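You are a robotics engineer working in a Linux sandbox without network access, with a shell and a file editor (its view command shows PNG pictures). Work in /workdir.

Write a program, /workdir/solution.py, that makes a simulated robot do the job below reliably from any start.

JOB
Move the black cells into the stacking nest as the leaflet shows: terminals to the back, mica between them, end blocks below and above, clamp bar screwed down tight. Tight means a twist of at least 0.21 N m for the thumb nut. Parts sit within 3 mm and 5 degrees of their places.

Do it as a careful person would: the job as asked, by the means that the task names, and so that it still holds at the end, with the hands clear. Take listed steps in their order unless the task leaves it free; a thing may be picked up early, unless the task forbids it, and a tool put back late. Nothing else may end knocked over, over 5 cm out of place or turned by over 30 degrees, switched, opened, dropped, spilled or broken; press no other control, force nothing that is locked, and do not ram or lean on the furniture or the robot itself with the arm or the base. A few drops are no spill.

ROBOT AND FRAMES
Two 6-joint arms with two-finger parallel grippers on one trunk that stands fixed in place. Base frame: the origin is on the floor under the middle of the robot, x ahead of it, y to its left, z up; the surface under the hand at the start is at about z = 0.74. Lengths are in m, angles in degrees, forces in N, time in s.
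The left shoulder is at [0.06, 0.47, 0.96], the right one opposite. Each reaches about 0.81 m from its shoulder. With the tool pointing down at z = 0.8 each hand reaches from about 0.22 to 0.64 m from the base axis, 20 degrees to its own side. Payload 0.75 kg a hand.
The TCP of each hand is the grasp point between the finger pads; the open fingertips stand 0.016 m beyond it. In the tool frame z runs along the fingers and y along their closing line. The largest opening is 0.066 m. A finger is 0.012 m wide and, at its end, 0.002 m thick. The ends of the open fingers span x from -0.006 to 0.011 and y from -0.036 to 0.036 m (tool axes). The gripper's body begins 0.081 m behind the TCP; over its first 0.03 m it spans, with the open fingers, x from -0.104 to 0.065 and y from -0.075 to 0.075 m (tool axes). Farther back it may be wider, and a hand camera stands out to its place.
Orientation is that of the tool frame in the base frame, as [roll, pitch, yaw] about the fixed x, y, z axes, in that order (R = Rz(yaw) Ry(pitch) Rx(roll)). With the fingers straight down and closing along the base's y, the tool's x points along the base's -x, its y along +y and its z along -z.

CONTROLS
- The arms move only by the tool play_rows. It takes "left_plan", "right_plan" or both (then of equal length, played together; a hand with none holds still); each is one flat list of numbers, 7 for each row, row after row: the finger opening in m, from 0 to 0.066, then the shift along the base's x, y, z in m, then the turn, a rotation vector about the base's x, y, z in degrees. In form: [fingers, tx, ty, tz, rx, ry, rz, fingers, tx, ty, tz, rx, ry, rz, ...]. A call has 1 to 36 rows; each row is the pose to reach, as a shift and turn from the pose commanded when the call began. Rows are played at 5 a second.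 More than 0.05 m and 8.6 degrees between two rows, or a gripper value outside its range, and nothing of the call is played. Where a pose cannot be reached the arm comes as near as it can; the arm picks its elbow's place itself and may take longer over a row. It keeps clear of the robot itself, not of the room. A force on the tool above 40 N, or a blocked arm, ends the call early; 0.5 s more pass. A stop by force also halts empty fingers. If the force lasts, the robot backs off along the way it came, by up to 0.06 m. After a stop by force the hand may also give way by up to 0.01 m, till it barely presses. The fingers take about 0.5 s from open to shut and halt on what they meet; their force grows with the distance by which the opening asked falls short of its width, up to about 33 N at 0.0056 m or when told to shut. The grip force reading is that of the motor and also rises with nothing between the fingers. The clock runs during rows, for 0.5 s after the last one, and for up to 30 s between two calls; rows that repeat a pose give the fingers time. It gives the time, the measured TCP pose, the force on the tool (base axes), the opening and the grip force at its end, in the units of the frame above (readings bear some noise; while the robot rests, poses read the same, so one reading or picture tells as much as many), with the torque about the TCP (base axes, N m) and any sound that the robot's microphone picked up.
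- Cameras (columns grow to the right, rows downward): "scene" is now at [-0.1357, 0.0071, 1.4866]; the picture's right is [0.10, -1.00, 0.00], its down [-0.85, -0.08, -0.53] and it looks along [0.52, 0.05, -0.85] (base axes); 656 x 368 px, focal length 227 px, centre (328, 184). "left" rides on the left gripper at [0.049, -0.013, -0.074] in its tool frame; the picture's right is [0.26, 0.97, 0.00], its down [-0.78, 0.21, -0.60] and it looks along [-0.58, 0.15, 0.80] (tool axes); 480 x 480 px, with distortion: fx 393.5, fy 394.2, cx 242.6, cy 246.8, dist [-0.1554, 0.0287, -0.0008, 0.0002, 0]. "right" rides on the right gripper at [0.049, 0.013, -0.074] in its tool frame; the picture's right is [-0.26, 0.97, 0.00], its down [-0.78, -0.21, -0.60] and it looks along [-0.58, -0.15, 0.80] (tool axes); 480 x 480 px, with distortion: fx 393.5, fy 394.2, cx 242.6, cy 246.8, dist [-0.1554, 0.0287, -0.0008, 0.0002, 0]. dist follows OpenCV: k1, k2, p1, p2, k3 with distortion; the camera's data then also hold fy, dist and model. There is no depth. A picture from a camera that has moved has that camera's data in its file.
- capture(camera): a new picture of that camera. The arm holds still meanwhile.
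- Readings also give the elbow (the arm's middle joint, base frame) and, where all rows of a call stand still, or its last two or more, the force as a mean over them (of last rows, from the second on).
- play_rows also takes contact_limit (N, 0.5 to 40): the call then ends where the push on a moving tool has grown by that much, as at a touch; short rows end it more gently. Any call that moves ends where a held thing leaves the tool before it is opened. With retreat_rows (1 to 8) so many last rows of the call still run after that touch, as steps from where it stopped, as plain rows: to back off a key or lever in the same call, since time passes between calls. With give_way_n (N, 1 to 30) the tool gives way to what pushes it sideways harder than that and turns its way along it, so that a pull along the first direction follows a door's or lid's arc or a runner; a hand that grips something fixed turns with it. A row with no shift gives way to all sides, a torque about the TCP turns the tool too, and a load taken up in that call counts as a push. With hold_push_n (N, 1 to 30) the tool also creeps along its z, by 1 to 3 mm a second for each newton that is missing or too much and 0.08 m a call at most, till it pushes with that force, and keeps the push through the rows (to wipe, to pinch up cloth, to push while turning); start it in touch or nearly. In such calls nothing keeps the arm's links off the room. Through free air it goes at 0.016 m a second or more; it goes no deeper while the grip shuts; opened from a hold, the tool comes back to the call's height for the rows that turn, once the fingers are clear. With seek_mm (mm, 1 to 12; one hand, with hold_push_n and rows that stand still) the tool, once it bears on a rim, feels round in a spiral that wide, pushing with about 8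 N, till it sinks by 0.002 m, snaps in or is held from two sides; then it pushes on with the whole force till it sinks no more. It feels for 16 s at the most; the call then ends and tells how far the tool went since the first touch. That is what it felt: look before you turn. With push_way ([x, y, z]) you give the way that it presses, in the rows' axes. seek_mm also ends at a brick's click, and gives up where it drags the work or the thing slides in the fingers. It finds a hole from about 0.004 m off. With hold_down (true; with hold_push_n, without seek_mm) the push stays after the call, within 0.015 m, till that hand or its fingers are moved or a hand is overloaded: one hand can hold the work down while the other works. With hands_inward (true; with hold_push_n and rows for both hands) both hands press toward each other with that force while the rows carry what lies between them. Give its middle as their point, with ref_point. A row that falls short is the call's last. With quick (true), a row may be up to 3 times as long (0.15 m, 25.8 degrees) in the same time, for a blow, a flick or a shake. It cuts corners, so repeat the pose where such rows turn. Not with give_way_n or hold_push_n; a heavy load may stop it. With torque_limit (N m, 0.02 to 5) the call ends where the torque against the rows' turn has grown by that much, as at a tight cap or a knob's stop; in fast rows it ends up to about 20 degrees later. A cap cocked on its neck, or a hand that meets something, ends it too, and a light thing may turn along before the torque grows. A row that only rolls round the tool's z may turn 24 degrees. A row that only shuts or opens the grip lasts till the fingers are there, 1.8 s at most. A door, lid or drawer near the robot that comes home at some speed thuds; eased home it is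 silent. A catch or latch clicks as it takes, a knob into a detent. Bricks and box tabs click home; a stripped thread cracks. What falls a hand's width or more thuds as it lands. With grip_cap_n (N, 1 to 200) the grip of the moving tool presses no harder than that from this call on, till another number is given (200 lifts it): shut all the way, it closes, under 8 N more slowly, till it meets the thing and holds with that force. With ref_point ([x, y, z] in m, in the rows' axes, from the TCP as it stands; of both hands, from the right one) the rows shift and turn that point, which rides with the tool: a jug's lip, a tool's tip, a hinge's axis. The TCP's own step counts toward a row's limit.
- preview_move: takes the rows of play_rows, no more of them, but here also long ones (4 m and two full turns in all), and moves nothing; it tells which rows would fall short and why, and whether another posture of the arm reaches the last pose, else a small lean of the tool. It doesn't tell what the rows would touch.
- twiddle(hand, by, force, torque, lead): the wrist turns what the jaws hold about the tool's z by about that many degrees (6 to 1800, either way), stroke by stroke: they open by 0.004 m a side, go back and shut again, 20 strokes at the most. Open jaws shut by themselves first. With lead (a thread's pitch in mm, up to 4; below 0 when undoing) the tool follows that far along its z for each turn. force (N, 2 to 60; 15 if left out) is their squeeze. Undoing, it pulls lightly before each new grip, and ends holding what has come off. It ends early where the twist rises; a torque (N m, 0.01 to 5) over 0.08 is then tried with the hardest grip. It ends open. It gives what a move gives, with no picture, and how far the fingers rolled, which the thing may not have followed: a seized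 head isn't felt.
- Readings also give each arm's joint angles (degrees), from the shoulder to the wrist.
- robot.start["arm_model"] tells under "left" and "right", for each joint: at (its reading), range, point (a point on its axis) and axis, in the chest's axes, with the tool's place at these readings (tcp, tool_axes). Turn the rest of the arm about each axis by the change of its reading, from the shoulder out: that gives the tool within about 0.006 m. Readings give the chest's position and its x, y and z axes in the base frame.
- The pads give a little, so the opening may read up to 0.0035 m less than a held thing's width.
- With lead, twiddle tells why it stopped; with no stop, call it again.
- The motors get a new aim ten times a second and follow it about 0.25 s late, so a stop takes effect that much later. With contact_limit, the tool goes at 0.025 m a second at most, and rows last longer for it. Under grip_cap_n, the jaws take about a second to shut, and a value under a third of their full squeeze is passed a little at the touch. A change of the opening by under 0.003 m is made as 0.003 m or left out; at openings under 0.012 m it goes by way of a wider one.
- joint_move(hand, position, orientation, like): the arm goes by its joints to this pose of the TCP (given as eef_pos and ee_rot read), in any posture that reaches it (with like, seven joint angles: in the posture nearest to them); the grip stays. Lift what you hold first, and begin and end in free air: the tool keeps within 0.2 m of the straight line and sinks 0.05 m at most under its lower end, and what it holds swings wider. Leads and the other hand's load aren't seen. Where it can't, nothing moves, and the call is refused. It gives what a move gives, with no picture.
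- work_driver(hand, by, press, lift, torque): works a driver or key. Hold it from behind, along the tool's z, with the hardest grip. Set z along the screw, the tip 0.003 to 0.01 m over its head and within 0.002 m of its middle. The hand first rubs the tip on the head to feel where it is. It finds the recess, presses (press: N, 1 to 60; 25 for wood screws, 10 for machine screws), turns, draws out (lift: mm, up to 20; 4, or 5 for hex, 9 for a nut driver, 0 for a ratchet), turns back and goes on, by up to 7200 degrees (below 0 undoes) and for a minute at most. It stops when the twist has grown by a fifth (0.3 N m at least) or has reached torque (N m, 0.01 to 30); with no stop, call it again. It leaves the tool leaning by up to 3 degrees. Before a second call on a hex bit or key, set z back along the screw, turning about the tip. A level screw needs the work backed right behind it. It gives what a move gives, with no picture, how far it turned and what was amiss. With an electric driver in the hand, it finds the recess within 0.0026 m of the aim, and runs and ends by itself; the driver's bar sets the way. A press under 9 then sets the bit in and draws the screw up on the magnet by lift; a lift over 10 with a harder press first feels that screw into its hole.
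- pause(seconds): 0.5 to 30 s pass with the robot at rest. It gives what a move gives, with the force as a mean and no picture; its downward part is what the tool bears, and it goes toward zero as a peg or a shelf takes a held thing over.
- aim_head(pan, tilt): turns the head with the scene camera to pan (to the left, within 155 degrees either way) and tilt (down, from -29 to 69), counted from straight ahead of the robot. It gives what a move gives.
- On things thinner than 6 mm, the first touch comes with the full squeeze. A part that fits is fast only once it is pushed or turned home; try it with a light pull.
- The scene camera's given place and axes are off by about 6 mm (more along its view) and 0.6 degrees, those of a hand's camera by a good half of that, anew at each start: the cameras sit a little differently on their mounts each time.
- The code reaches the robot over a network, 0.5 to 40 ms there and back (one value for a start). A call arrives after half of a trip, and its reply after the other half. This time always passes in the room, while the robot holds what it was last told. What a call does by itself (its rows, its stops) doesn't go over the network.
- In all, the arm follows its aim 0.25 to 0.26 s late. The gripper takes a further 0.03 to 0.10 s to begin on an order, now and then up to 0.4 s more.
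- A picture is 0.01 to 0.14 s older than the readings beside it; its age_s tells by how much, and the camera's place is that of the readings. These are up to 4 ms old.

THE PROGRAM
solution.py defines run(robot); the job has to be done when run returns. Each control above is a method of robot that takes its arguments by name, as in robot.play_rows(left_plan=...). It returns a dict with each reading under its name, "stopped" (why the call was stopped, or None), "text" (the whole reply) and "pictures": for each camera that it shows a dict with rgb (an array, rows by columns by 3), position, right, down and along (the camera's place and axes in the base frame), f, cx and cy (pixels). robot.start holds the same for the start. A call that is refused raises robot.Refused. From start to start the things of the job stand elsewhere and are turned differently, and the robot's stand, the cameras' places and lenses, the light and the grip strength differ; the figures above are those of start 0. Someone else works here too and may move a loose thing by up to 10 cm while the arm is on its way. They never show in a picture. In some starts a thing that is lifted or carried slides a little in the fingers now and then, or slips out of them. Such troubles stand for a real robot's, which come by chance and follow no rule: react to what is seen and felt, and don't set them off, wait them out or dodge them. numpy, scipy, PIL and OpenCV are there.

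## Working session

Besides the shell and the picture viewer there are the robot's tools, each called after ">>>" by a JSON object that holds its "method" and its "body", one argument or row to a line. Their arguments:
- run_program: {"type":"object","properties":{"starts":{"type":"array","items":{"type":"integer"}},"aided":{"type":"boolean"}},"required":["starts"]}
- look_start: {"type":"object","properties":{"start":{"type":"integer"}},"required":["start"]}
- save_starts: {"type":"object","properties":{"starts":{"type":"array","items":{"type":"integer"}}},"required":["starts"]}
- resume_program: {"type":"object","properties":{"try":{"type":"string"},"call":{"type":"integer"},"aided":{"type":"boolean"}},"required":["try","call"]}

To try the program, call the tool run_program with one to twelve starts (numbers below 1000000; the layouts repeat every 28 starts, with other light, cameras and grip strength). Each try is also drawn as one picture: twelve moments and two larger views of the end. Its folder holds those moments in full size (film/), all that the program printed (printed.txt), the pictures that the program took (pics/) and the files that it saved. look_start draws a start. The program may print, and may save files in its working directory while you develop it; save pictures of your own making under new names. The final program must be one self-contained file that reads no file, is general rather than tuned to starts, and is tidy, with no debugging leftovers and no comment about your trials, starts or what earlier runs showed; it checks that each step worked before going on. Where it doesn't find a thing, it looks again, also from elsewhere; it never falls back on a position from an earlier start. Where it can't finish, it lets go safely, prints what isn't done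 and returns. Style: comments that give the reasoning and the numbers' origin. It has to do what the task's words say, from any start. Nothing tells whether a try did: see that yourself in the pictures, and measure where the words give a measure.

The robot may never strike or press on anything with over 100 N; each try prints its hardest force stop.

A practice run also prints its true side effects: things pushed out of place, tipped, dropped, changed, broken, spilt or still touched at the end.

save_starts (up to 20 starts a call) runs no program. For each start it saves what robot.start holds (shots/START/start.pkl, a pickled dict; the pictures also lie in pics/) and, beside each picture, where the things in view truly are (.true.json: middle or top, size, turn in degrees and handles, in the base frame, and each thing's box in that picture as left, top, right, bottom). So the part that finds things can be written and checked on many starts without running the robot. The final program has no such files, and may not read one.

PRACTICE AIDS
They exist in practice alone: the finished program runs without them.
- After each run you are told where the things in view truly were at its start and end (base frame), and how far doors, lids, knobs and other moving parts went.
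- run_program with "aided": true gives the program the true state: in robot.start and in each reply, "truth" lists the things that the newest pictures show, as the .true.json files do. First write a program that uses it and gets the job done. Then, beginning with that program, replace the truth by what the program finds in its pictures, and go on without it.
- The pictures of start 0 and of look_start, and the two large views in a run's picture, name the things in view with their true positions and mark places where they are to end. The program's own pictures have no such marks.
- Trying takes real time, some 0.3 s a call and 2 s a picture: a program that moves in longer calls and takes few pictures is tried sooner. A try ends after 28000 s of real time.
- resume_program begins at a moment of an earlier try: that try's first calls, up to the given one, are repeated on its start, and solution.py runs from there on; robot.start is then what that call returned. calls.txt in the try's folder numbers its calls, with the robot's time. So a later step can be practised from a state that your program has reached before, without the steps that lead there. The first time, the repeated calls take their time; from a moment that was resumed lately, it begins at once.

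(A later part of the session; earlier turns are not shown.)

>>> {"method": "run_program", "body": {
  "starts": [113,98,101,108,110,87,68,97,71,104,66,84]
}}

```text
start 113: the program ran to its end; ended at 2633 s after 1163 calls; force stops 0; side effects: none; picture: runs/039_start113/film.png
truly, at the start (base frame, m): end block middle [0.377, -0.215, 0.756], turned -94.0 degrees; black cell middle [0.435, 0.207, 0.763], turned -90.0 degrees; mica strip middle [0.382, -0.388, 0.751], turned -87.0 degrees; black cell middle [0.521, 0.207, 0.763], turned 90.0 degrees; mica strip middle [0.478, -0.215, 0.751], turned -92.0 degrees; black cell middle [0.615, 0.207, 0.763], turned -90.0 degrees; mica strip middle [0.465, -0.385, 0.751], turned -98.0 degrees; black cell middle [0.435, 0.38, 0.763], turned -90.0 degrees; mica strip middle [0.559, -0.217, 0.751], turned -88.0 degrees; black cell middle [0.525, 0.38, 0.763], turned -90.0 degrees; mica strip middle [0.593, -0.387, 0.751], turned -98.0 degrees; black cell middle [0.611, 0.38, 0.763], turned 90.0 degrees; end block middle [0.637, -0.216, 0.756], turned -90.0 degrees; clamp bar middle [0.423, 0.0, 0.746], turned -90.0 degrees; thumb nut middle [0.367, -0.039, 0.749], turned 15.0 degrees; thumb nut middle [0.355, 0.158, 0.749], turned 130.0 degrees
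truly, at the end (base frame, m): end block middle [0.53, 0.0, 0.768], turned -90.0 degrees; black cell middle [0.532, 0.0, 0.814], turned -90.0 degrees; mica strip middle [0.53, 0.0, 0.84], turned 90.0 degrees; black cell middle [0.532, -0.001, 0.865], turned -90.0 degrees; mica strip middle [0.53, -0.001, 0.806], turned 90.0 degrees; black cell middle [0.533, 0.0, 0.831], turned -90.0 degrees; black cell middle [0.532, 0.0, 0.781], turned -90.0 degrees; mica strip middle [0.53, -0.001, 0.823], turned -90.0 degrees; black cell middle [0.532, 0.0, 0.798], turned -90.0 degrees; mica strip middle [0.53, 0.0, 0.857], turned -90.0 degrees; black cell middle [0.532, 0.0, 0.848], turned -90.0 degrees; end block middle [0.529, -0.001, 0.878], turned -90.0 degrees; clamp bar middle [0.531, -0.001, 0.891], turned -90.0 degrees; thumb nut middle [0.53, -0.097, 0.906], turned -55.0 degrees; thumb nut middle [0.53, 0.097, 0.906], turned -146.0 degrees; blue cell middle [0.445, -0.71, 0.797], turned 90.0 degrees
Trouble: the block didn't get to its seat
Trouble: the block didn't get to its seat
Trouble: the block didn't get to its seat
Trouble: the block didn't get to its seat
Done: the stack is built and clamped.

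start 98: the program ran to its end; ended at 1972 s after 890 calls; force stops 0; side effects: none; picture: runs/039_start98/film.png
truly, at the start (base frame, m): end block middle [0.403, -0.211, 0.756], turned -88.0 degrees; black cell middle [0.435, 0.207, 0.763], turned -90.0 degrees; mica strip middle [0.379, -0.39, 0.751], turned -88.0 degrees; black cell middle [0.521, 0.207, 0.763], turned 90.0 degrees; mica strip middle [0.487, -0.217, 0.751], turned -93.0 degrees; black cell middle [0.615, 0.207, 0.763], turned -90.0 degrees; mica strip middle [0.475, -0.385, 0.751], turned -90.0 degrees; black cell middle [0.435, 0.38, 0.763], turned -90.0 degrees; mica strip middle [0.56, -0.21, 0.751], turned -90.0 degrees; black cell middle [0.525, 0.38, 0.763], turned -90.0 degrees; mica strip middle [0.573, -0.382, 0.751], turned -91.0 degrees; black cell middle [0.611, 0.38, 0.763], turned 90.0 degrees; end block middle [0.654, -0.239, 0.756], turned -93.0 degrees; clamp bar middle [0.408, 0.005, 0.746], turned -90.0 degrees; thumb nut middle [0.351, -0.004, 0.749], turned 89.0 degrees; thumb nut middle [0.353, 0.155, 0.749], turned -20.0 degrees
truly, at the end (base frame, m): end block middle [0.53, -0.001, 0.768], turned -90.0 degrees; black cell middle [0.532, 0.001, 0.781], turned -90.0 degrees; black cell middle [0.531, 0.0, 0.865], turned -90.0 degrees; mica strip middle [0.529, 0.0, 0.857], turned -90.0 degrees; black cell middle [0.531, 0.0, 0.831], turned -90.0 degrees; mica strip middle [0.53, 0.0, 0.823], turned -90.0 degrees; black cell middle [0.532, 0.0, 0.798], turned -90.0 degrees; mica strip middle [0.53, 0.0, 0.84], turned -90.0 degrees; black cell middle [0.532, 0.001, 0.814], turned -90.0 degrees; mica strip middle [0.529, 0.0, 0.806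], turned -90.0 degrees; black cell middle [0.532, 0.0, 0.848], turned -90.0 degrees; end block middle [0.53, 0.0, 0.878], turned -90.0 degrees; clamp bar middle [0.53, -0.001, 0.891], turned -90.0 degrees; thumb nut middle [0.53, -0.097, 0.906], turned 41.0 degrees; thumb nut middle [0.53, 0.097, 0.906], turned 17.0 degrees; blue cell middle [0.445, -0.71, 0.797], turned 90.0 degrees
Trouble: a bar isn't where it was
Done: the stack is built and clamped.

start 101: the program ran to its end; ended at 1917 s after 829 calls; force stops 0; side effects: none; picture: runs/039_start101/film.png
truly, at the start (base frame, m): end block middle [0.376, -0.217, 0.756], turned -80.0 degrees; black cell middle [0.435, 0.207, 0.763], turned -90.0 degrees; mica strip middle [0.39, -0.385, 0.751], turned -89.0 degrees; black cell middle [0.521, 0.207, 0.763], turned 90.0 degrees; mica strip middle [0.478, -0.211, 0.751], turned -85.0 degrees; black cell middle [0.615, 0.207, 0.763], turned -90.0 degrees; mica strip middle [0.476, -0.389, 0.751], turned -90.0 degrees; black cell middle [0.435, 0.38, 0.763], turned -90.0 degrees; mica strip middle [0.56, -0.21, 0.751], turned -90.0 degrees; black cell middle [0.525, 0.38, 0.763], turned -90.0 degrees; mica strip middle [0.567, -0.379, 0.751], turned -88.0 degrees; black cell middle [0.611, 0.38, 0.763], turned 90.0 degrees; end block middle [0.637, -0.208, 0.756], turned -93.0 degrees; clamp bar middle [0.4, -0.006, 0.746], turned -86.0 degrees; thumb nut middle [0.64, -0.076, 0.749], turned 153.0 degrees; thumb nut middle [0.355, 0.178, 0.749], turned 72.0 degrees
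truly, at the end (base frame, m): end block middle [0.53, -0.001, 0.768], turned -90.0 degrees; black cell middle [0.533, 0.0, 0.798], turned -90.0 degrees; mica strip middle [0.53, 0.0, 0.84], turned 90.0 degrees; black cell middle [0.532, -0.001, 0.865], turned -90.0 degrees; mica strip middle [0.529, 0.0, 0.806], turned -90.0 degrees; black cell middle [0.533, 0.0, 0.781], turned -90.0 degrees; mica strip middle [0.53, -0.001, 0.857], turned 90.0 degrees; black cell middle [0.533, 0.001, 0.814], turned -90.0 degrees; black cell middle [0.532, -0.001, 0.831], turned -90.0 degrees; mica strip middle [0.53, 0.0, 0.789], turned 90.0 degrees; black cell middle [0.532, 0.0, 0.848], turned -90.0 degrees; end block middle [0.53, -0.001, 0.878], turned -90.0 degrees; clamp bar middle [0.531, -0.001, 0.891], turned -90.0 degrees; thumb nut middle [0.53, -0.097, 0.906], turned -40.0 degrees; thumb nut middle [0.53, 0.097, 0.906], turned 168.0 degrees; blue cell middle [0.445, -0.71, 0.797], turned 90.0 degrees
Done: the stack is built and clamped.

start 108: the program ran to its end; ended at 1713 s after 689 calls; force stops 0; side effects: none; picture: runs/039_start108/film.png
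truly, at the start (base frame, m): end block middle [0.363, -0.142, 0.754], turned -92.0 degrees; black cell middle [0.435, 0.207, 0.763], turned -90.0 degrees; mica strip middle [0.386, -0.325, 0.751], turned -90.0 degrees; black cell middle [0.521, 0.207, 0.763], turned 90.0 degrees; mica strip middle [0.472, -0.212, 0.751], turned -91.0 degrees; black cell middle [0.615, 0.207, 0.763], turned -90.0 degrees; mica strip middle [0.472, -0.382, 0.751], turned -90.0 degrees; black cell middle [0.435, 0.38, 0.763], turned -90.0 degrees; mica strip middle [0.579, -0.216, 0.751], turned -92.0 degrees; black cell middle [0.525, 0.38, 0.763], turned -90.0 degrees; mica strip middle [0.552, -0.382, 0.751], turned -87.0 degrees; black cell middle [0.611, 0.38, 0.763], turned 90.0 degrees; end block middle [0.654, -0.207, 0.756], turned -91.0 degrees; clamp bar middle [0.423, 0.0, 0.746], turned -90.0 degrees; thumb nut middle [0.352, 0.12, 0.749], turned -173.0 degrees; thumb nut middle [0.359, 0.029, 0.749], turned -36.0 degrees
truly, at the end (base frame, m): end block middle [0.53, 0.0, 0.768], turned 90.0 degrees; black cell middle [0.532, 0.0, 0.798], turned -90.0 degrees; mica strip middle [0.53, 0.0, 0.789], turned 90.0 degrees; black cell middle [0.531, 0.0, 0.865], turned -90.0 degrees; mica strip middle [0.529, 0.0, 0.823], turned 90.0 degrees; black cell middle [0.533, 0.0, 0.831], turned -90.0 degrees; mica strip middle [0.53, -0.001, 0.806], turned -90.0 degrees; black cell middle [0.532, 0.0, 0.781], turned -90.0 degrees; mica strip middle [0.53, 0.0, 0.857], turned -90.0 degrees; black cell middle [0.533, 0.0, 0.814], turned -90.0 degrees; mica strip middle [0.53, 0.0, 0.84], turned -90.0 degrees; black cell middle [0.532, 0.0, 0.848], turned -90.0 degrees; end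 block middle [0.53, 0.0, 0.878], turned -90.0 degrees; clamp bar middle [0.529, -0.001, 0.891], turned -90.0 degrees; thumb nut middle [0.53, 0.097, 0.906], turned -107.0 degrees; thumb nut middle [0.53, -0.097, 0.906], turned -78.0 degrees
Done: the stack is built and clamped.

start 110: the program ran to its end; ended at 3146 s after 1597 calls; force stops 7, the hardest at 43 N; side effects: none; picture: runs/039_start110/film.png
truly, at the start (base frame, m): end block middle [0.4, -0.118, 0.756], turned -76.0 degrees; black cell middle [0.435, 0.307, 0.763], turned -90.0 degrees; mica strip middle [0.362, -0.289, 0.751], turned -87.0 degrees; black cell middle [0.521, 0.307, 0.763], turned 90.0 degrees; mica strip middle [0.475, -0.11, 0.751], turned -91.0 degrees; black cell middle [0.615, 0.307, 0.763], turned -90.0 degrees; mica strip middle [0.475, -0.285, 0.751], turned -90.0 degrees; black cell middle [0.435, 0.48, 0.763], turned -90.0 degrees; mica strip middle [0.561, -0.105, 0.751], turned -94.0 degrees; black cell middle [0.525, 0.48, 0.763], turned -90.0 degrees; mica strip middle [0.568, -0.283, 0.751], turned -80.0 degrees; black cell middle [0.611, 0.48, 0.763], turned 90.0 degrees; end block middle [0.643, -0.105, 0.756], turned -94.0 degrees; clamp bar middle [0.416, 0.09, 0.746], turned -87.0 degrees; thumb nut middle [0.355, 0.176, 0.749], turned -144.0 degrees; thumb nut middle [0.649, 0.123, 0.749], turned -93.0 degrees
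truly, at the end (base frame, m): end block middle [0.53, 0.1, 0.768], turned -90.0 degrees; black cell middle [0.533, 0.1, 0.798], turned -90.0 degrees; mica strip middle [0.531, 0.1, 0.857], turned -90.0 degrees; black cell middle [0.533, 0.1, 0.865], turned -90.0 degrees; mica strip middle [0.53, 0.1, 0.84], turned -90.0 degrees; black cell middle [0.532, 0.1, 0.831], turned -90.0 degrees; mica strip middle [0.531, 0.099, 0.806], turned 90.0 degrees; black cell middle [0.532, 0.1, 0.781], turned -90.0 degrees; mica strip middle [0.531, 0.099, 0.823], turned -90.0 degrees; black cell middle [0.533, 0.1, 0.814], turned -90.0 degrees; mica strip middle [0.53, 0.1, 0.789], turned -90.0 degrees; black cell middle [0.532, 0.099, 0.848], turned -90.0 degrees; end block middle [0.53, 0.099, 0.878], turned -90.0 degrees; clamp bar middle [0.529, 0.099, 0.891], turned 90.0 degrees; thumb nut middle [0.53, 0.197, 0.906], turned -168.0 degrees; thumb nut middle [0.53, 0.003, 0.906], turned 171.0 degrees
Trouble: the mica didn't get to its seat
Trouble: the mica didn't get to its seat
Trouble: the mica didn't get to its seat
Trouble: the mica didn't get to its seat
Trouble: stopped while reaching for the mica: stopped in row 3 (right hand): the force on the tool 
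Trouble: stopped while reaching for the mica: stopped in row 3 (right hand): the force on the tool 
Trouble: stopped while reaching for the mica: stopped in row 2 (right hand): the force on the tool 
Trouble: a nut isn't where it was
Done: the stack is built and clamped.

start 87: the program ran to its end; ended at 2664 s after 1442 calls; force stops 0; side effects: none; picture: runs/039_start87/film.png
truly, at the start (base frame, m): end block middle [0.318, -0.156, 0.756], turned -89.0 degrees; black cell middle [0.385, 0.257, 0.763], turned -90.0 degrees; mica strip middle [0.322, -0.334, 0.751], turned -99.0 degrees; black cell middle [0.471, 0.257, 0.763], turned 90.0 degrees; mica strip middle [0.416, -0.162, 0.751], turned -95.0 degrees; black cell middle [0.565, 0.257, 0.763], turned -90.0 degrees; mica strip middle [0.415, -0.334, 0.751], turned -93.0 degrees; black cell middle [0.385, 0.43, 0.763], turned -90.0 degrees; mica strip middle [0.549, -0.163, 0.751], turned -88.0 degrees; black cell middle [0.475, 0.43, 0.763], turned -90.0 degrees; mica strip middle [0.512, -0.339, 0.751], turned -92.0 degrees; black cell middle [0.561, 0.43, 0.763], turned 90.0 degrees; end block middle [0.67, -0.147, 0.746], turned -89.0 degrees; clamp bar middle [0.373, 0.05, 0.746], turned -90.0 degrees; thumb nut middle [0.581, 0.103, 0.749], turned -37.0 degrees; thumb nut middle [0.296, 0.029, 0.749], turned -49.0 degrees
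truly, at the end (base frame, m): end block middle [0.48, 0.051, 0.768], turned -90.0 degrees; black cell middle [0.483, 0.049, 0.781], turned -90.0 degrees; mica strip middle [0.48, 0.051, 0.789], turned 90.0 degrees; black cell middle [0.482, 0.051, 0.865], turned -90.0 degrees; mica strip middle [0.48, 0.05, 0.806], turned -90.0 degrees; black cell middle [0.482, 0.05, 0.798], turned -90.0 degrees; mica strip middle [0.48, 0.05, 0.84], turned -90.0 degrees; black cell middle [0.482, 0.051, 0.814], turned -90.0 degrees; mica strip middle [0.48, 0.05, 0.823], turned -90.0 degrees; black cell middle [0.482, 0.051, 0.831], turned -90.0 degrees; mica strip middle [0.48, 0.051, 0.857], turned 90.0 degrees; black cell middle [0.481, 0.051, 0.848], turned -90.0 degrees; end block middle [0.48, 0.05, 0.878], turned -90.0 degrees; clamp bar middle [0.48, 0.051, 0.891], turned 90.0 degrees; thumb nut middle [0.48, 0.147, 0.906], turned -158.0 degrees; thumb nut middle [0.48, -0.047, 0.906], turned -156.0 degrees
Trouble: stopped while lifting the cell: stopped in row 6 (left hand): the held thing left the tool
Trouble: the left arm was stopped on its way: stopped in row 5 (left hand): the held thing left the
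Trouble: the fingers didn't get down beside the block
Trouble: the fingers didn't get down beside the block
Trouble: the fingers didn't get down beside the block
Trouble: the fingers didn't get down beside the block
Trouble: the fingers didn't get down beside the block
Trouble: the fingers didn't get down beside the block
Trouble: the fingers didn't get down beside the block
Trouble: the fingers didn't get down beside the block
Trouble: the right arm was stopped on its way: stopped in row 7 (right hand): the held thing left t
Trouble: the right arm was stopped on its way: stopped in row 14 (right hand): the held thing left 
Done: the stack is built and clamped.

start 68: the program ran to its end; ended at 1763 s after 911 calls; force stops 0; side effects: none; picture: runs/039_start68/film.png
truly, at the start (base frame, m): end block middle [0.34, -0.06, 0.756], turned -90.0 degrees; black cell middle [0.385, 0.357, 0.763], turned -90.0 degrees; mica strip middle [0.333, -0.235, 0.751], turned -89.0 degrees; black cell middle [0.471, 0.357, 0.763], turned 90.0 degrees; mica strip middle [0.425, -0.06, 0.751], turned -91.0 degrees; black cell middle [0.565, 0.357, 0.763], turned -90.0 degrees; mica strip middle [0.418, -0.243, 0.751], turned -90.0 degrees; black cell middle [0.385, 0.53, 0.763], turned -90.0 degrees; mica strip middle [0.549, -0.06, 0.751], turned -95.0 degrees; black cell middle [0.475, 0.53, 0.763], turned -90.0 degrees; mica strip middle [0.502, -0.228, 0.751], turned -91.0 degrees; black cell middle [0.561, 0.53, 0.763], turned 90.0 degrees; end block middle [0.632, -0.091, 0.754], turned -90.0 degrees; clamp bar middle [0.335, 0.142, 0.746], turned -91.0 degrees; thumb nut middle [0.599, 0.113, 0.749], turned 3.0 degrees; thumb nut middle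 [0.589, 0.171, 0.749], turned 5.0 degrees
truly, at the end (base frame, m): end block middle [0.48, 0.15, 0.768], turned 90.0 degrees; black cell middle [0.482, 0.151, 0.781], turned -90.0 degrees; mica strip middle [0.48, 0.149, 0.806], turned 90.0 degrees; black cell middle [0.482, 0.151, 0.848], turned -90.0 degrees; mica strip middle [0.481, 0.149, 0.789], turned 90.0 degrees; black cell middle [0.482, 0.15, 0.814], turned -90.0 degrees; mica strip middle [0.481, 0.149, 0.857], turned -90.0 degrees; black cell middle [0.483, 0.149, 0.798], turned -90.0 degrees; mica strip middle [0.48, 0.149, 0.823], turned 90.0 degrees; black cell middle [0.482, 0.151, 0.831], turned -90.0 degrees; mica strip middle [0.481, 0.149, 0.84], turned -90.0 degrees; black cell middle [0.482, 0.149, 0.865], turned -90.0 degrees; end block middle [0.48, 0.149, 0.878], turned -90.0 degrees; clamp bar middle [0.479, 0.151, 0.891], turned -90.0 degrees; thumb nut middle [0.48, 0.247, 0.906], turned 19.0 degrees; thumb nut middle [0.48, 0.053, 0.906], turned 156.0 degrees
Done: the stack is built and clamped.

start 97: the program ran to its end; ended at 1627 s after 740 calls; force stops 0; side effects: none; picture: runs/039_start97/film.png
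truly, at the start (base frame, m): end block middle [0.294, -0.105, 0.756], turned -90.0 degrees; black cell middle [0.335, 0.307, 0.763], turned -90.0 degrees; mica strip middle [0.297, -0.287, 0.751], turned -96.0 degrees; black cell middle [0.421, 0.307, 0.763], turned 90.0 degrees; mica strip middle [0.376, -0.102, 0.751], turned -91.0 degrees; black cell middle [0.515, 0.307, 0.763], turned -90.0 degrees; mica strip middle [0.375, -0.285, 0.751], turned -89.0 degrees; black cell middle [0.335, 0.48, 0.763], turned -90.0 degrees; mica strip middle [0.481, -0.106, 0.751], turned -91.0 degrees; black cell middle [0.425, 0.48, 0.763], turned -90.0 degrees; mica strip middle [0.468, -0.316, 0.75], turned -91.0 degrees; black cell middle [0.511, 0.48, 0.763], turned 90.0 degrees; end block middle [0.595, -0.108, 0.752], turned -85.0 degrees; clamp bar middle [0.323, 0.1, 0.746], turned -90.0 degrees; thumb nut middle [0.261, 0.139, 0.749], turned -11.0 degrees; thumb nut middle [0.27, 0.042, 0.749], turned -98.0 degrees
truly, at the end (base frame, m): end block middle [0.429, 0.101, 0.768], turned -90.0 degrees; black cell middle [0.431, 0.1, 0.798], turned -90.0 degrees; mica strip middle [0.429, 0.1, 0.806], turned 90.0 degrees; black cell middle [0.432, 0.101, 0.831], turned -90.0 degrees; mica strip middle [0.43, 0.101, 0.789], turned 90.0 degrees; black cell middle [0.431, 0.101, 0.865], turned -90.0 degrees; mica strip middle [0.43, 0.1, 0.84], turned 90.0 degrees; black cell middle [0.432, 0.101, 0.781], turned -90.0 degrees; mica strip middle [0.429, 0.101, 0.857], turned -90.0 degrees; black cell middle [0.431, 0.101, 0.814], turned -90.0 degrees; mica strip middle [0.43, 0.099, 0.823], turned -90.0 degrees; black cell middle [0.431, 0.101, 0.848], turned -90.0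 degrees; end block middle [0.43, 0.1, 0.878], turned -90.0 degrees; clamp bar middle [0.43, 0.099, 0.891], turned -90.0 degrees; thumb nut middle [0.43, 0.197, 0.906], turned -86.0 degrees; thumb nut middle [0.43, 0.003, 0.906], turned 20.0 degrees
Trouble: the left arm was stopped on its way: stopped in row 8 (left hand): the held thing left the
Trouble: the left arm was stopped on its way: stopped in row 10 (left hand): the held thing left th
Done: the stack is built and clamped.

start 71: the program ran to its end; ended at 1552 s after 647 calls; force stops 6, the hardest at 53 N; side effects: none; picture: runs/039_start71/film.png
truly, at the start (base frame, m): end block middle [0.323, -0.166, 0.756], turned -92.0 degrees; black cell middle [0.385, 0.257, 0.763], turned -90.0 degrees; mica strip middle [0.328, -0.339, 0.751], turned -90.0 degrees; black cell middle [0.471, 0.257, 0.763], turned 90.0 degrees; mica strip middle [0.426, -0.163, 0.751], turned -86.0 degrees; black cell middle [0.565, 0.257, 0.763], turned -90.0 degrees; mica strip middle [0.425, -0.335, 0.751], turned -90.0 degrees; black cell middle [0.385, 0.43, 0.763], turned -90.0 degrees; mica strip middle [0.51, -0.16, 0.751], turned -90.0 degrees; black cell middle [0.475, 0.43, 0.763], turned -90.0 degrees; mica strip middle [0.532, -0.366, 0.75], turned -90.0 degrees; black cell middle [0.561, 0.43, 0.763], turned 90.0 degrees; end block middle [0.666, -0.151, 0.746], turned -79.0 degrees; clamp bar middle [0.372, 0.042, 0.746], turned -84.0 degrees; thumb nut middle [0.59, 0.022, 0.749], turned -107.0 degrees; thumb nut middle [0.302, -0.009, 0.749], turned 176.0 degrees
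truly, at the end (base frame, m): end block middle [0.481, 0.051, 0.768], turned -90.0 degrees; black cell middle [0.482, 0.05, 0.798], turned -90.0 degrees; mica strip middle [0.48, 0.051, 0.789], turned 90.0 degrees; black cell middle [0.481, 0.051, 0.865], turned -90.0 degrees; mica strip middle [0.481, 0.05, 0.806], turned -90.0 degrees; black cell middle [0.481, 0.051, 0.831], turned -90.0 degrees; mica strip middle [0.479, 0.049, 0.857], turned -90.0 degrees; black cell middle [0.481, 0.051, 0.781], turned -90.0 degrees; mica strip middle [0.48, 0.05, 0.84], turned -90.0 degrees; black cell middle [0.481, 0.051, 0.814], turned -90.0 degrees; mica strip middle [0.479, 0.049, 0.823], turned 90.0 degrees; black cell middle [0.482, 0.049, 0.848], turned -90.0 degrees; end block middle [0.67, -0.15, 0.746], turned -77.0 degrees; clamp bar middle [0.372, 0.042, 0.746], turned -84.0 degrees; thumb nut middle [0.297, 0.049, 0.749], turned -143.0 degrees; thumb nut middle [0.302, -0.009, 0.749], turned 176.0 degrees
Trouble: no free way for the right arm
Trouble: no free way for the right arm
Trouble: no free way for the right arm
Trouble: the right arm was stopped on its way: stopped in row 4 (right hand): the force on the tool
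Trouble: the fingers didn't get down beside the block
Trouble: no block is within reach
Trouble: no block is within reach
Trouble: no block is within reach
Trouble: no block is within reach
Trouble: no block is within reach
Trouble: no block is within reach
Trouble: no block is within reach
Trouble: no block is within reach
Trouble: no block is within reach
Trouble: no block is within reach
Trouble: no block is within reach
Trouble: no block is within reach
Trouble: no block is within reach
Trouble: no block is within reach
Trouble: no block is within reach
Trouble: no block is within reach
Trouble: no block is within reach
Trouble: no block is within reach
Trouble: no block is within reach
Trouble: no block is within reach
Not done: the nuts aren't both tight. A block isn't in place. A bar isn't in place. A nut

start 104: the program ran to its end; ended at 1621 s after 764 calls; force stops 0; side effects: none; picture: runs/039_start104/film.png
truly, at the start (base frame, m): end block middle [0.284, -0.11, 0.756], turned -97.0 degrees; black cell middle [0.335, 0.307, 0.763], turned -90.0 degrees; mica strip middle [0.278, -0.279, 0.751], turned -89.0 degrees; black cell middle [0.421, 0.307, 0.763], turned 90.0 degrees; mica strip middle [0.37, -0.11, 0.751], turned -88.0 degrees; black cell middle [0.515, 0.307, 0.763], turned -90.0 degrees; mica strip middle [0.367, -0.283, 0.751], turned -83.0 degrees; black cell middle [0.335, 0.48, 0.763], turned -90.0 degrees; mica strip middle [0.475, -0.11, 0.751], turned -92.0 degrees; black cell middle [0.425, 0.48, 0.763], turned -90.0 degrees; mica strip middle [0.488, -0.283, 0.751], turned -82.0 degrees; black cell middle [0.511, 0.48, 0.763], turned 90.0 degrees; end block middle [0.576, -0.099, 0.756], turned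 -67.0 degrees; clamp bar middle [0.316, 0.103, 0.746], turned -95.0 degrees; thumb nut middle [0.261, 0.098, 0.749], turned -8.0 degrees; thumb nut middle [0.572, 0.134, 0.749], turned 39.0 degrees
truly, at the end (base frame, m): end block middle [0.429, 0.1, 0.768], turned 90.0 degrees; black cell middle [0.431, 0.101, 0.798], turned -90.0 degrees; black cell middle [0.431, 0.101, 0.848], turned -90.0 degrees; black cell middle [0.432, 0.1, 0.831], turned -90.0 degrees; black cell middle [0.432, 0.1, 0.781], turned -90.0 degrees; black cell middle [0.432, 0.101, 0.814], turned -90.0 degrees; black cell middle [0.431, 0.101, 0.865], turned -90.0 degrees; end block middle [0.43, 0.101, 0.878], turned -90.0 degrees; clamp bar middle [0.43, 0.101, 0.891], turned 90.0 degrees; thumb nut middle [0.43, 0.197, 0.906], turned -39.0 degrees; thumb nut middle [0.43, 0.003, 0.906], turned 177.0 degrees; blue cell middle [0.345, -0.61, 0.797], turned 90.0 degrees; blue cell middle [0.485, -0.61, 0.797], turned -90.0 degrees; blue cell middle [0.345, -0.695, 0.797], turned -90.0 degrees; blue cell middle [0.485, -0.695, 0.797], turned 90.0 degrees; blue cell middle [0.345, -0.78, 0.797], turned -90.0 degrees
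Done: the stack is built and clamped.

start 66: the program ran to its end; ended at 1933 s after 1079 calls; force stops 0; side effects: none; picture: runs/039_start66/film.png
truly, at the start (base frame, m): end block middle [0.352, -0.354, 0.756], turned -89.0 degrees; black cell middle [0.385, 0.057, 0.763], turned -90.0 degrees; mica strip middle [0.346, -0.534, 0.751], turned -82.0 degrees; black cell middle [0.471, 0.057, 0.763], turned 90.0 degrees; mica strip middle [0.428, -0.355, 0.751], turned -87.0 degrees; black cell middle [0.565, 0.057, 0.763], turned -90.0 degrees; mica strip middle [0.431, -0.529, 0.751], turned -90.0 degrees; black cell middle [0.385, 0.23, 0.763], turned -90.0 degrees; mica strip middle [0.51, -0.36, 0.751], turned -90.0 degrees; black cell middle [0.475, 0.23, 0.763], turned -90.0 degrees; mica strip middle [0.51, -0.535, 0.751], turned -89.0 degrees; black cell middle [0.561, 0.23, 0.763], turned 90.0 degrees; end block middle [0.609, -0.358, 0.756], turned -93.0 degrees; clamp bar middle [0.359, -0.152, 0.746], turned -96.0 degrees; thumb nut middle [0.306, -0.004, 0.749], turned 154.0 degrees; thumb nut middle [0.608, -0.23, 0.749], turned 2.0 degrees
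truly, at the end (base frame, m): end block middle [0.48, -0.15, 0.768], turned 90.0 degrees; black cell middle [0.481, -0.15, 0.781], turned -90.0 degrees; mica strip middle [0.479, -0.151, 0.806], turned -90.0 degrees; black cell middle [0.481, -0.151, 0.831], turned -90.0 degrees; mica strip middle [0.48, -0.149, 0.789], turned -90.0 degrees; black cell middle [0.482, -0.151, 0.865], turned -90.0 degrees; mica strip middle [0.48, -0.151, 0.857], turned -90.0 degrees; black cell middle [0.482, -0.149, 0.798], turned -90.0 degrees; mica strip middle [0.479, -0.151, 0.823], turned -90.0 degrees; black cell middle [0.481, -0.151, 0.814], turned -90.0 degrees; black cell middle [0.482, -0.15, 0.848], turned -90.0 degrees; end block middle [0.48, -0.151, 0.878], turned 90.0 degrees; clamp bar middle [0.479, -0.15, 0.891], turned 90.0 degrees; thumb nut middle [0.48, -0.053, 0.906], turned 37.0 degrees; thumb nut middle [0.48, -0.247, 0.906], turned -26.0 degrees; blue tube plug middle [0.538, 0.635, 0.747], turned -90.0 degrees
Trouble: stopped while lifting the cell: stopped in row 6 (left hand): the held thing left the tool
Trouble: the bar didn't get to its seat
Done: the stack is built and clamped.

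start 84: the program ran to its end; ended at 1621 s after 747 calls; force stops 0; side effects: none; picture: runs/039_start84/film.png
truly, at the start (base frame, m): end block middle [0.334, -0.156, 0.756], turned -92.0 degrees; black cell middle [0.385, 0.257, 0.763], turned -90.0 degrees; mica strip middle [0.333, -0.331, 0.751], turned -85.0 degrees; black cell middle [0.471, 0.257, 0.763], turned 90.0 degrees; mica strip middle [0.425, -0.16, 0.751], turned -91.0 degrees; black cell middle [0.565, 0.257, 0.763], turned -90.0 degrees; mica strip middle [0.425, -0.335, 0.751], turned -89.0 degrees; black cell middle [0.385, 0.43, 0.763], turned -90.0 degrees; mica strip middle [0.5, -0.162, 0.751], turned -91.0 degrees; black cell middle [0.475, 0.43, 0.763], turned -90.0 degrees; mica strip middle [0.509, -0.342, 0.751], turned -88.0 degrees; black cell middle [0.561, 0.43, 0.763], turned 90.0 degrees; end block middle [0.604, -0.168, 0.756], turned -92.0 degrees; clamp bar middle [0.373, 0.05, 0.746], turned -90.0 degrees; thumb nut middle [0.305, 0.25, 0.749], turned -75.0 degrees; thumb nut middle [0.318, 0.053, 0.749], turned -41.0 degrees
truly, at the end (base frame, m): end block middle [0.48, 0.051, 0.768], turned 90.0 degrees; black cell middle [0.481, 0.05, 0.781], turned -90.0 degrees; mica strip middle [0.48, 0.051, 0.806], turned -90.0 degrees; black cell middle [0.482, 0.05, 0.865], turned -90.0 degrees; mica strip middle [0.479, 0.051, 0.789], turned -90.0 degrees; black cell middle [0.482, 0.051, 0.831], turned -90.0 degrees; mica strip middle [0.481, 0.051, 0.857], turned 90.0 degrees; black cell middle [0.482, 0.05, 0.798], turned -90.0 degrees; mica strip middle [0.48, 0.049, 0.823], turned -90.0 degrees; black cell middle [0.482, 0.051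, 0.814], turned -90.0 degrees; mica strip middle [0.481, 0.05, 0.84], turned -90.0 degrees; black cell middle [0.482, 0.051, 0.848], turned -90.0 degrees; end block middle [0.481, 0.05, 0.878], turned -90.0 degrees; clamp bar middle [0.479, 0.051, 0.891], turned -90.0 degrees; thumb nut middle [0.48, -0.047, 0.906], turned 25.0 degrees; thumb nut middle [0.48, 0.147, 0.906], turned -74.0 degrees
Trouble: a nut isn't where it was
Done: the stack is built and clamped.
```

```bash
cd /workdir && grep -n -v "look" runs/039_start71/log.txt | tail -80 | cut -c1-260
```

```text
830:    missing []
831:CHECKPOINT 12 call 606 t=1419.5,1424.1 cpu=363
832:Trouble: no block is within reach
833:      head cell [-0.4, -1.1, 39.5, -0.6, 0.9, -0.3] 0 0
834:      head cell [1.8, 0.3, 57.3, 0.2, -3.7, -0.7] 0 0
835:      head cell [0.8, 1.0, 74.0, -0.0, -3.4, 0.0] 0 0
836:      head cell [-0.3, 0.6, 91.2, 0.3, -3.8, 0.1] 0 0
837:      head cell [1.1, -0.1, 124.1, 0.6, 0.1, 0.4] 69 75
838:      head cell [0.5, -0.7, 107.3, 0.4, -3.1, 0.1] 3 6
839:      head mica [-0.4, 0.4, 49.3, 0.1, -0.1, 179.8] 0 0
840:      head mica [0.4, 0.2, 65.7, 0.7, -0.0, -0.0] 0 0
841:      head mica [-0.6, -0.1, 83.1, 0.1, 0.1, 179.7] 0 0
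842:      head mica [-0.3, -0.3, 99.8, 0.2, -0.2, 0.2] 0 0
843:      head mica [-0.8, -0.6, 116.9, 0.2, -0.4, -0.0] 0 0
844:      head block [191.1, -199.2, 4.5, -0.3, 3.2, 13.3] 37 40
845:      head block [0.5, -0.6, 27.1, 0.2, -0.1, -0.0] 0 0
846:      head bar [-108.0, -8.0, 5.8, 0.0, -1.8, 5.7] 67 68
847:      head nut [-177.4, -60.8, 8.0, -7.3, -4.5, -0.6] 30 30
848:      head nut [-183.0, -3.7, 7.1, -12.7, -0.2, -0.8] 30 30
852:    missing []
853:CHECKPOINT 12 call 615 t=1447.3,1451.9 cpu=369
854:Trouble: no block is within reach
855:      head cell [-0.4, -1.1, 39.5, -0.6, 0.9, -0.3] 0 0
856:      head cell [1.8, 0.3, 57.3, 0.2, -3.7, -0.7] 0 0
857:      head cell [0.8, 1.0, 74.0, -0.0, -3.4, 0.0] 0 0
858:      head cell [-0.3, 0.6, 91.2, 0.3, -3.8, 0.1] 0 0
859:      head cell [1.2, -0.2, 124.0, 0.6, 0.1, 0.4] 68 75
860:      head cell [0.5, -0.7, 107.3, 0.4, -3.1, 0.1] 0 3
861:      head mica [-0.4, 0.4, 49.3, 0.1, -0.1, 179.8] 0 0
862:      head mica [0.4, 0.2, 65.7, 0.7, -0.0, -0.0] 0 0
863:      head mica [-0.6, -0.1, 83.1, 0.1, 0.1, 179.7] 0 0
864:      head mica [-0.3, -0.3, 99.8, 0.2, -0.2, 0.2] 0 0
865:      head mica [-0.7, -0.6, 117.0, 0.3, -0.4, -0.1] 0 0
866:      head block [190.8, -199.2, 4.7, -0.2, 3.4, 13.5] 37 40
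867:      head block [0.5, -0.6, 27.1, 0.2, -0.1, -0.0] 0 0
868:      head bar [-108.0, -8.0, 5.8, -0.1, -1.9, 5.7] 67 68
869:      head nut [-177.6, -60.9, 8.0, -7.3, -4.3, -0.7] 30 30
870:      head nut [-182.9, -4.0, 6.9, -14.6, 0.4, -1.2] 30 30
874:    missing []
875:CHECKPOINT 12 call 624 t=1475.3,1479.9 cpu=375
876:Trouble: no block is within reach
877:      head cell [-0.4, -1.1, 39.5, -0.6, 0.9, -0.3] 0 0
878:      head cell [1.8, 0.3, 57.3, 0.2, -3.7, -0.7] 0 0
879:      head cell [0.8, 1.0, 74.0, -0.0, -3.4, 0.0] 0 0
880:      head cell [-0.3, 0.6, 91.2, 0.3, -3.8, 0.1] 0 0
881:      head cell [1.2, -0.2, 124.0, 0.7, 0.1, 0.4] 68 75
882:      head cell [0.5, -0.7, 107.3, 0.4, -3.1, 0.1] 0 2
883:      head mica [-0.4, 0.4, 49.3, 0.1, -0.1, 179.8] 0 0
884:      head mica [0.4, 0.2, 65.7, 0.7, -0.0, -0.0] 0 0
885:      head mica [-0.6, -0.1, 83.1, 0.1, 0.1, 179.7] 0 0
886:      head mica [-0.3, -0.3, 99.8, 0.2, -0.2, 0.2] 0 0
887:      head mica [-0.7, -0.6, 117.0, 0.3, -0.4, -0.1] 0 0
888:      head block [191.1, -199.3, 4.5, -0.4, 3.2, 13.3] 37 40
889:      head block [0.5, -0.6, 27.1, 0.2, -0.1, -0.0] 0 0
890:      head bar [-107.9, -8.1, 5.9, -0.0, -1.9, 5.8] 66 68
891:      head nut [-177.5, -60.6, 8.0, -7.3, -4.3, -0.7] 30 30
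892:      head nut [-183.2, -2.4, 8.9, -0.2, -0.1, -1.2] 27 27
896:    missing []
897:CHECKPOINT 12 call 633 t=1503.0,1507.6 cpu=381
898:Trouble: no block is within reach
899:      head cell [-0.4, -1.1, 39.5, -0.6, 0.9, -0.3] 0 0
900:      head cell [1.8, 0.3, 57.3, 0.2, -3.7, -0.7] 0 0
901:      head cell [0.8, 1.0, 74.0, -0.0, -3.4, 0.0] 0 0
902:      head cell [-0.3, 0.6, 91.2, 0.3, -3.8, 0.1] 0 0
903:      head cell [1.3, -0.3, 124.0, 0.8, 0.0, 0.3] 69 75
904:      head cell [0.5, -0.7, 107.3, 0.4, -3.1, 0.1] 0 0
905:      head mica [-0.4, 0.4, 49.3, 0.1, -0.1, 179.8] 0 0
906:      head mica [0.4, 0.2, 65.7, 0.7, -0.0, -0.0] 0 0
907:      head mica [-0.6, -0.1, 83.1, 0.1, 0.1, 179.7] 0 0
908:      head mica [-0.3, -0.3, 99.8, 0.2, -0.2, 0.2] 0 0
909:      head mica [-0.7, -0.6, 117.0, 0.3, -0.4, -0.1] 0 0
910:      head block [191.2, -199.2, 4.5, -0.5, 3.3, 13.2] 37 40
911:      head block [0.5, -0.6, 27.1, 0.2, -0.1, -0.0] 0 0
912:      head bar [-107.9, -8.1, 5.9, -0.0, -1.7, 5.8] 68 68
913:      head nut [-177.7, -60.6, 8.1, -7.3, -4.1, -0.7] 28 30
914:      head nut [-183.5, -2.3, 9.1, -0.1, 0.0, -1.1] 27 27
919:    missing []
920:CHECKPOINT 12 call 644 t=1534.3,1538.9 cpu=387
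921:Trouble: no block is within reach
922:Not done: the nuts aren't both tight. A block isn't in place. A bar isn't in place. A nut isn't in place.
```

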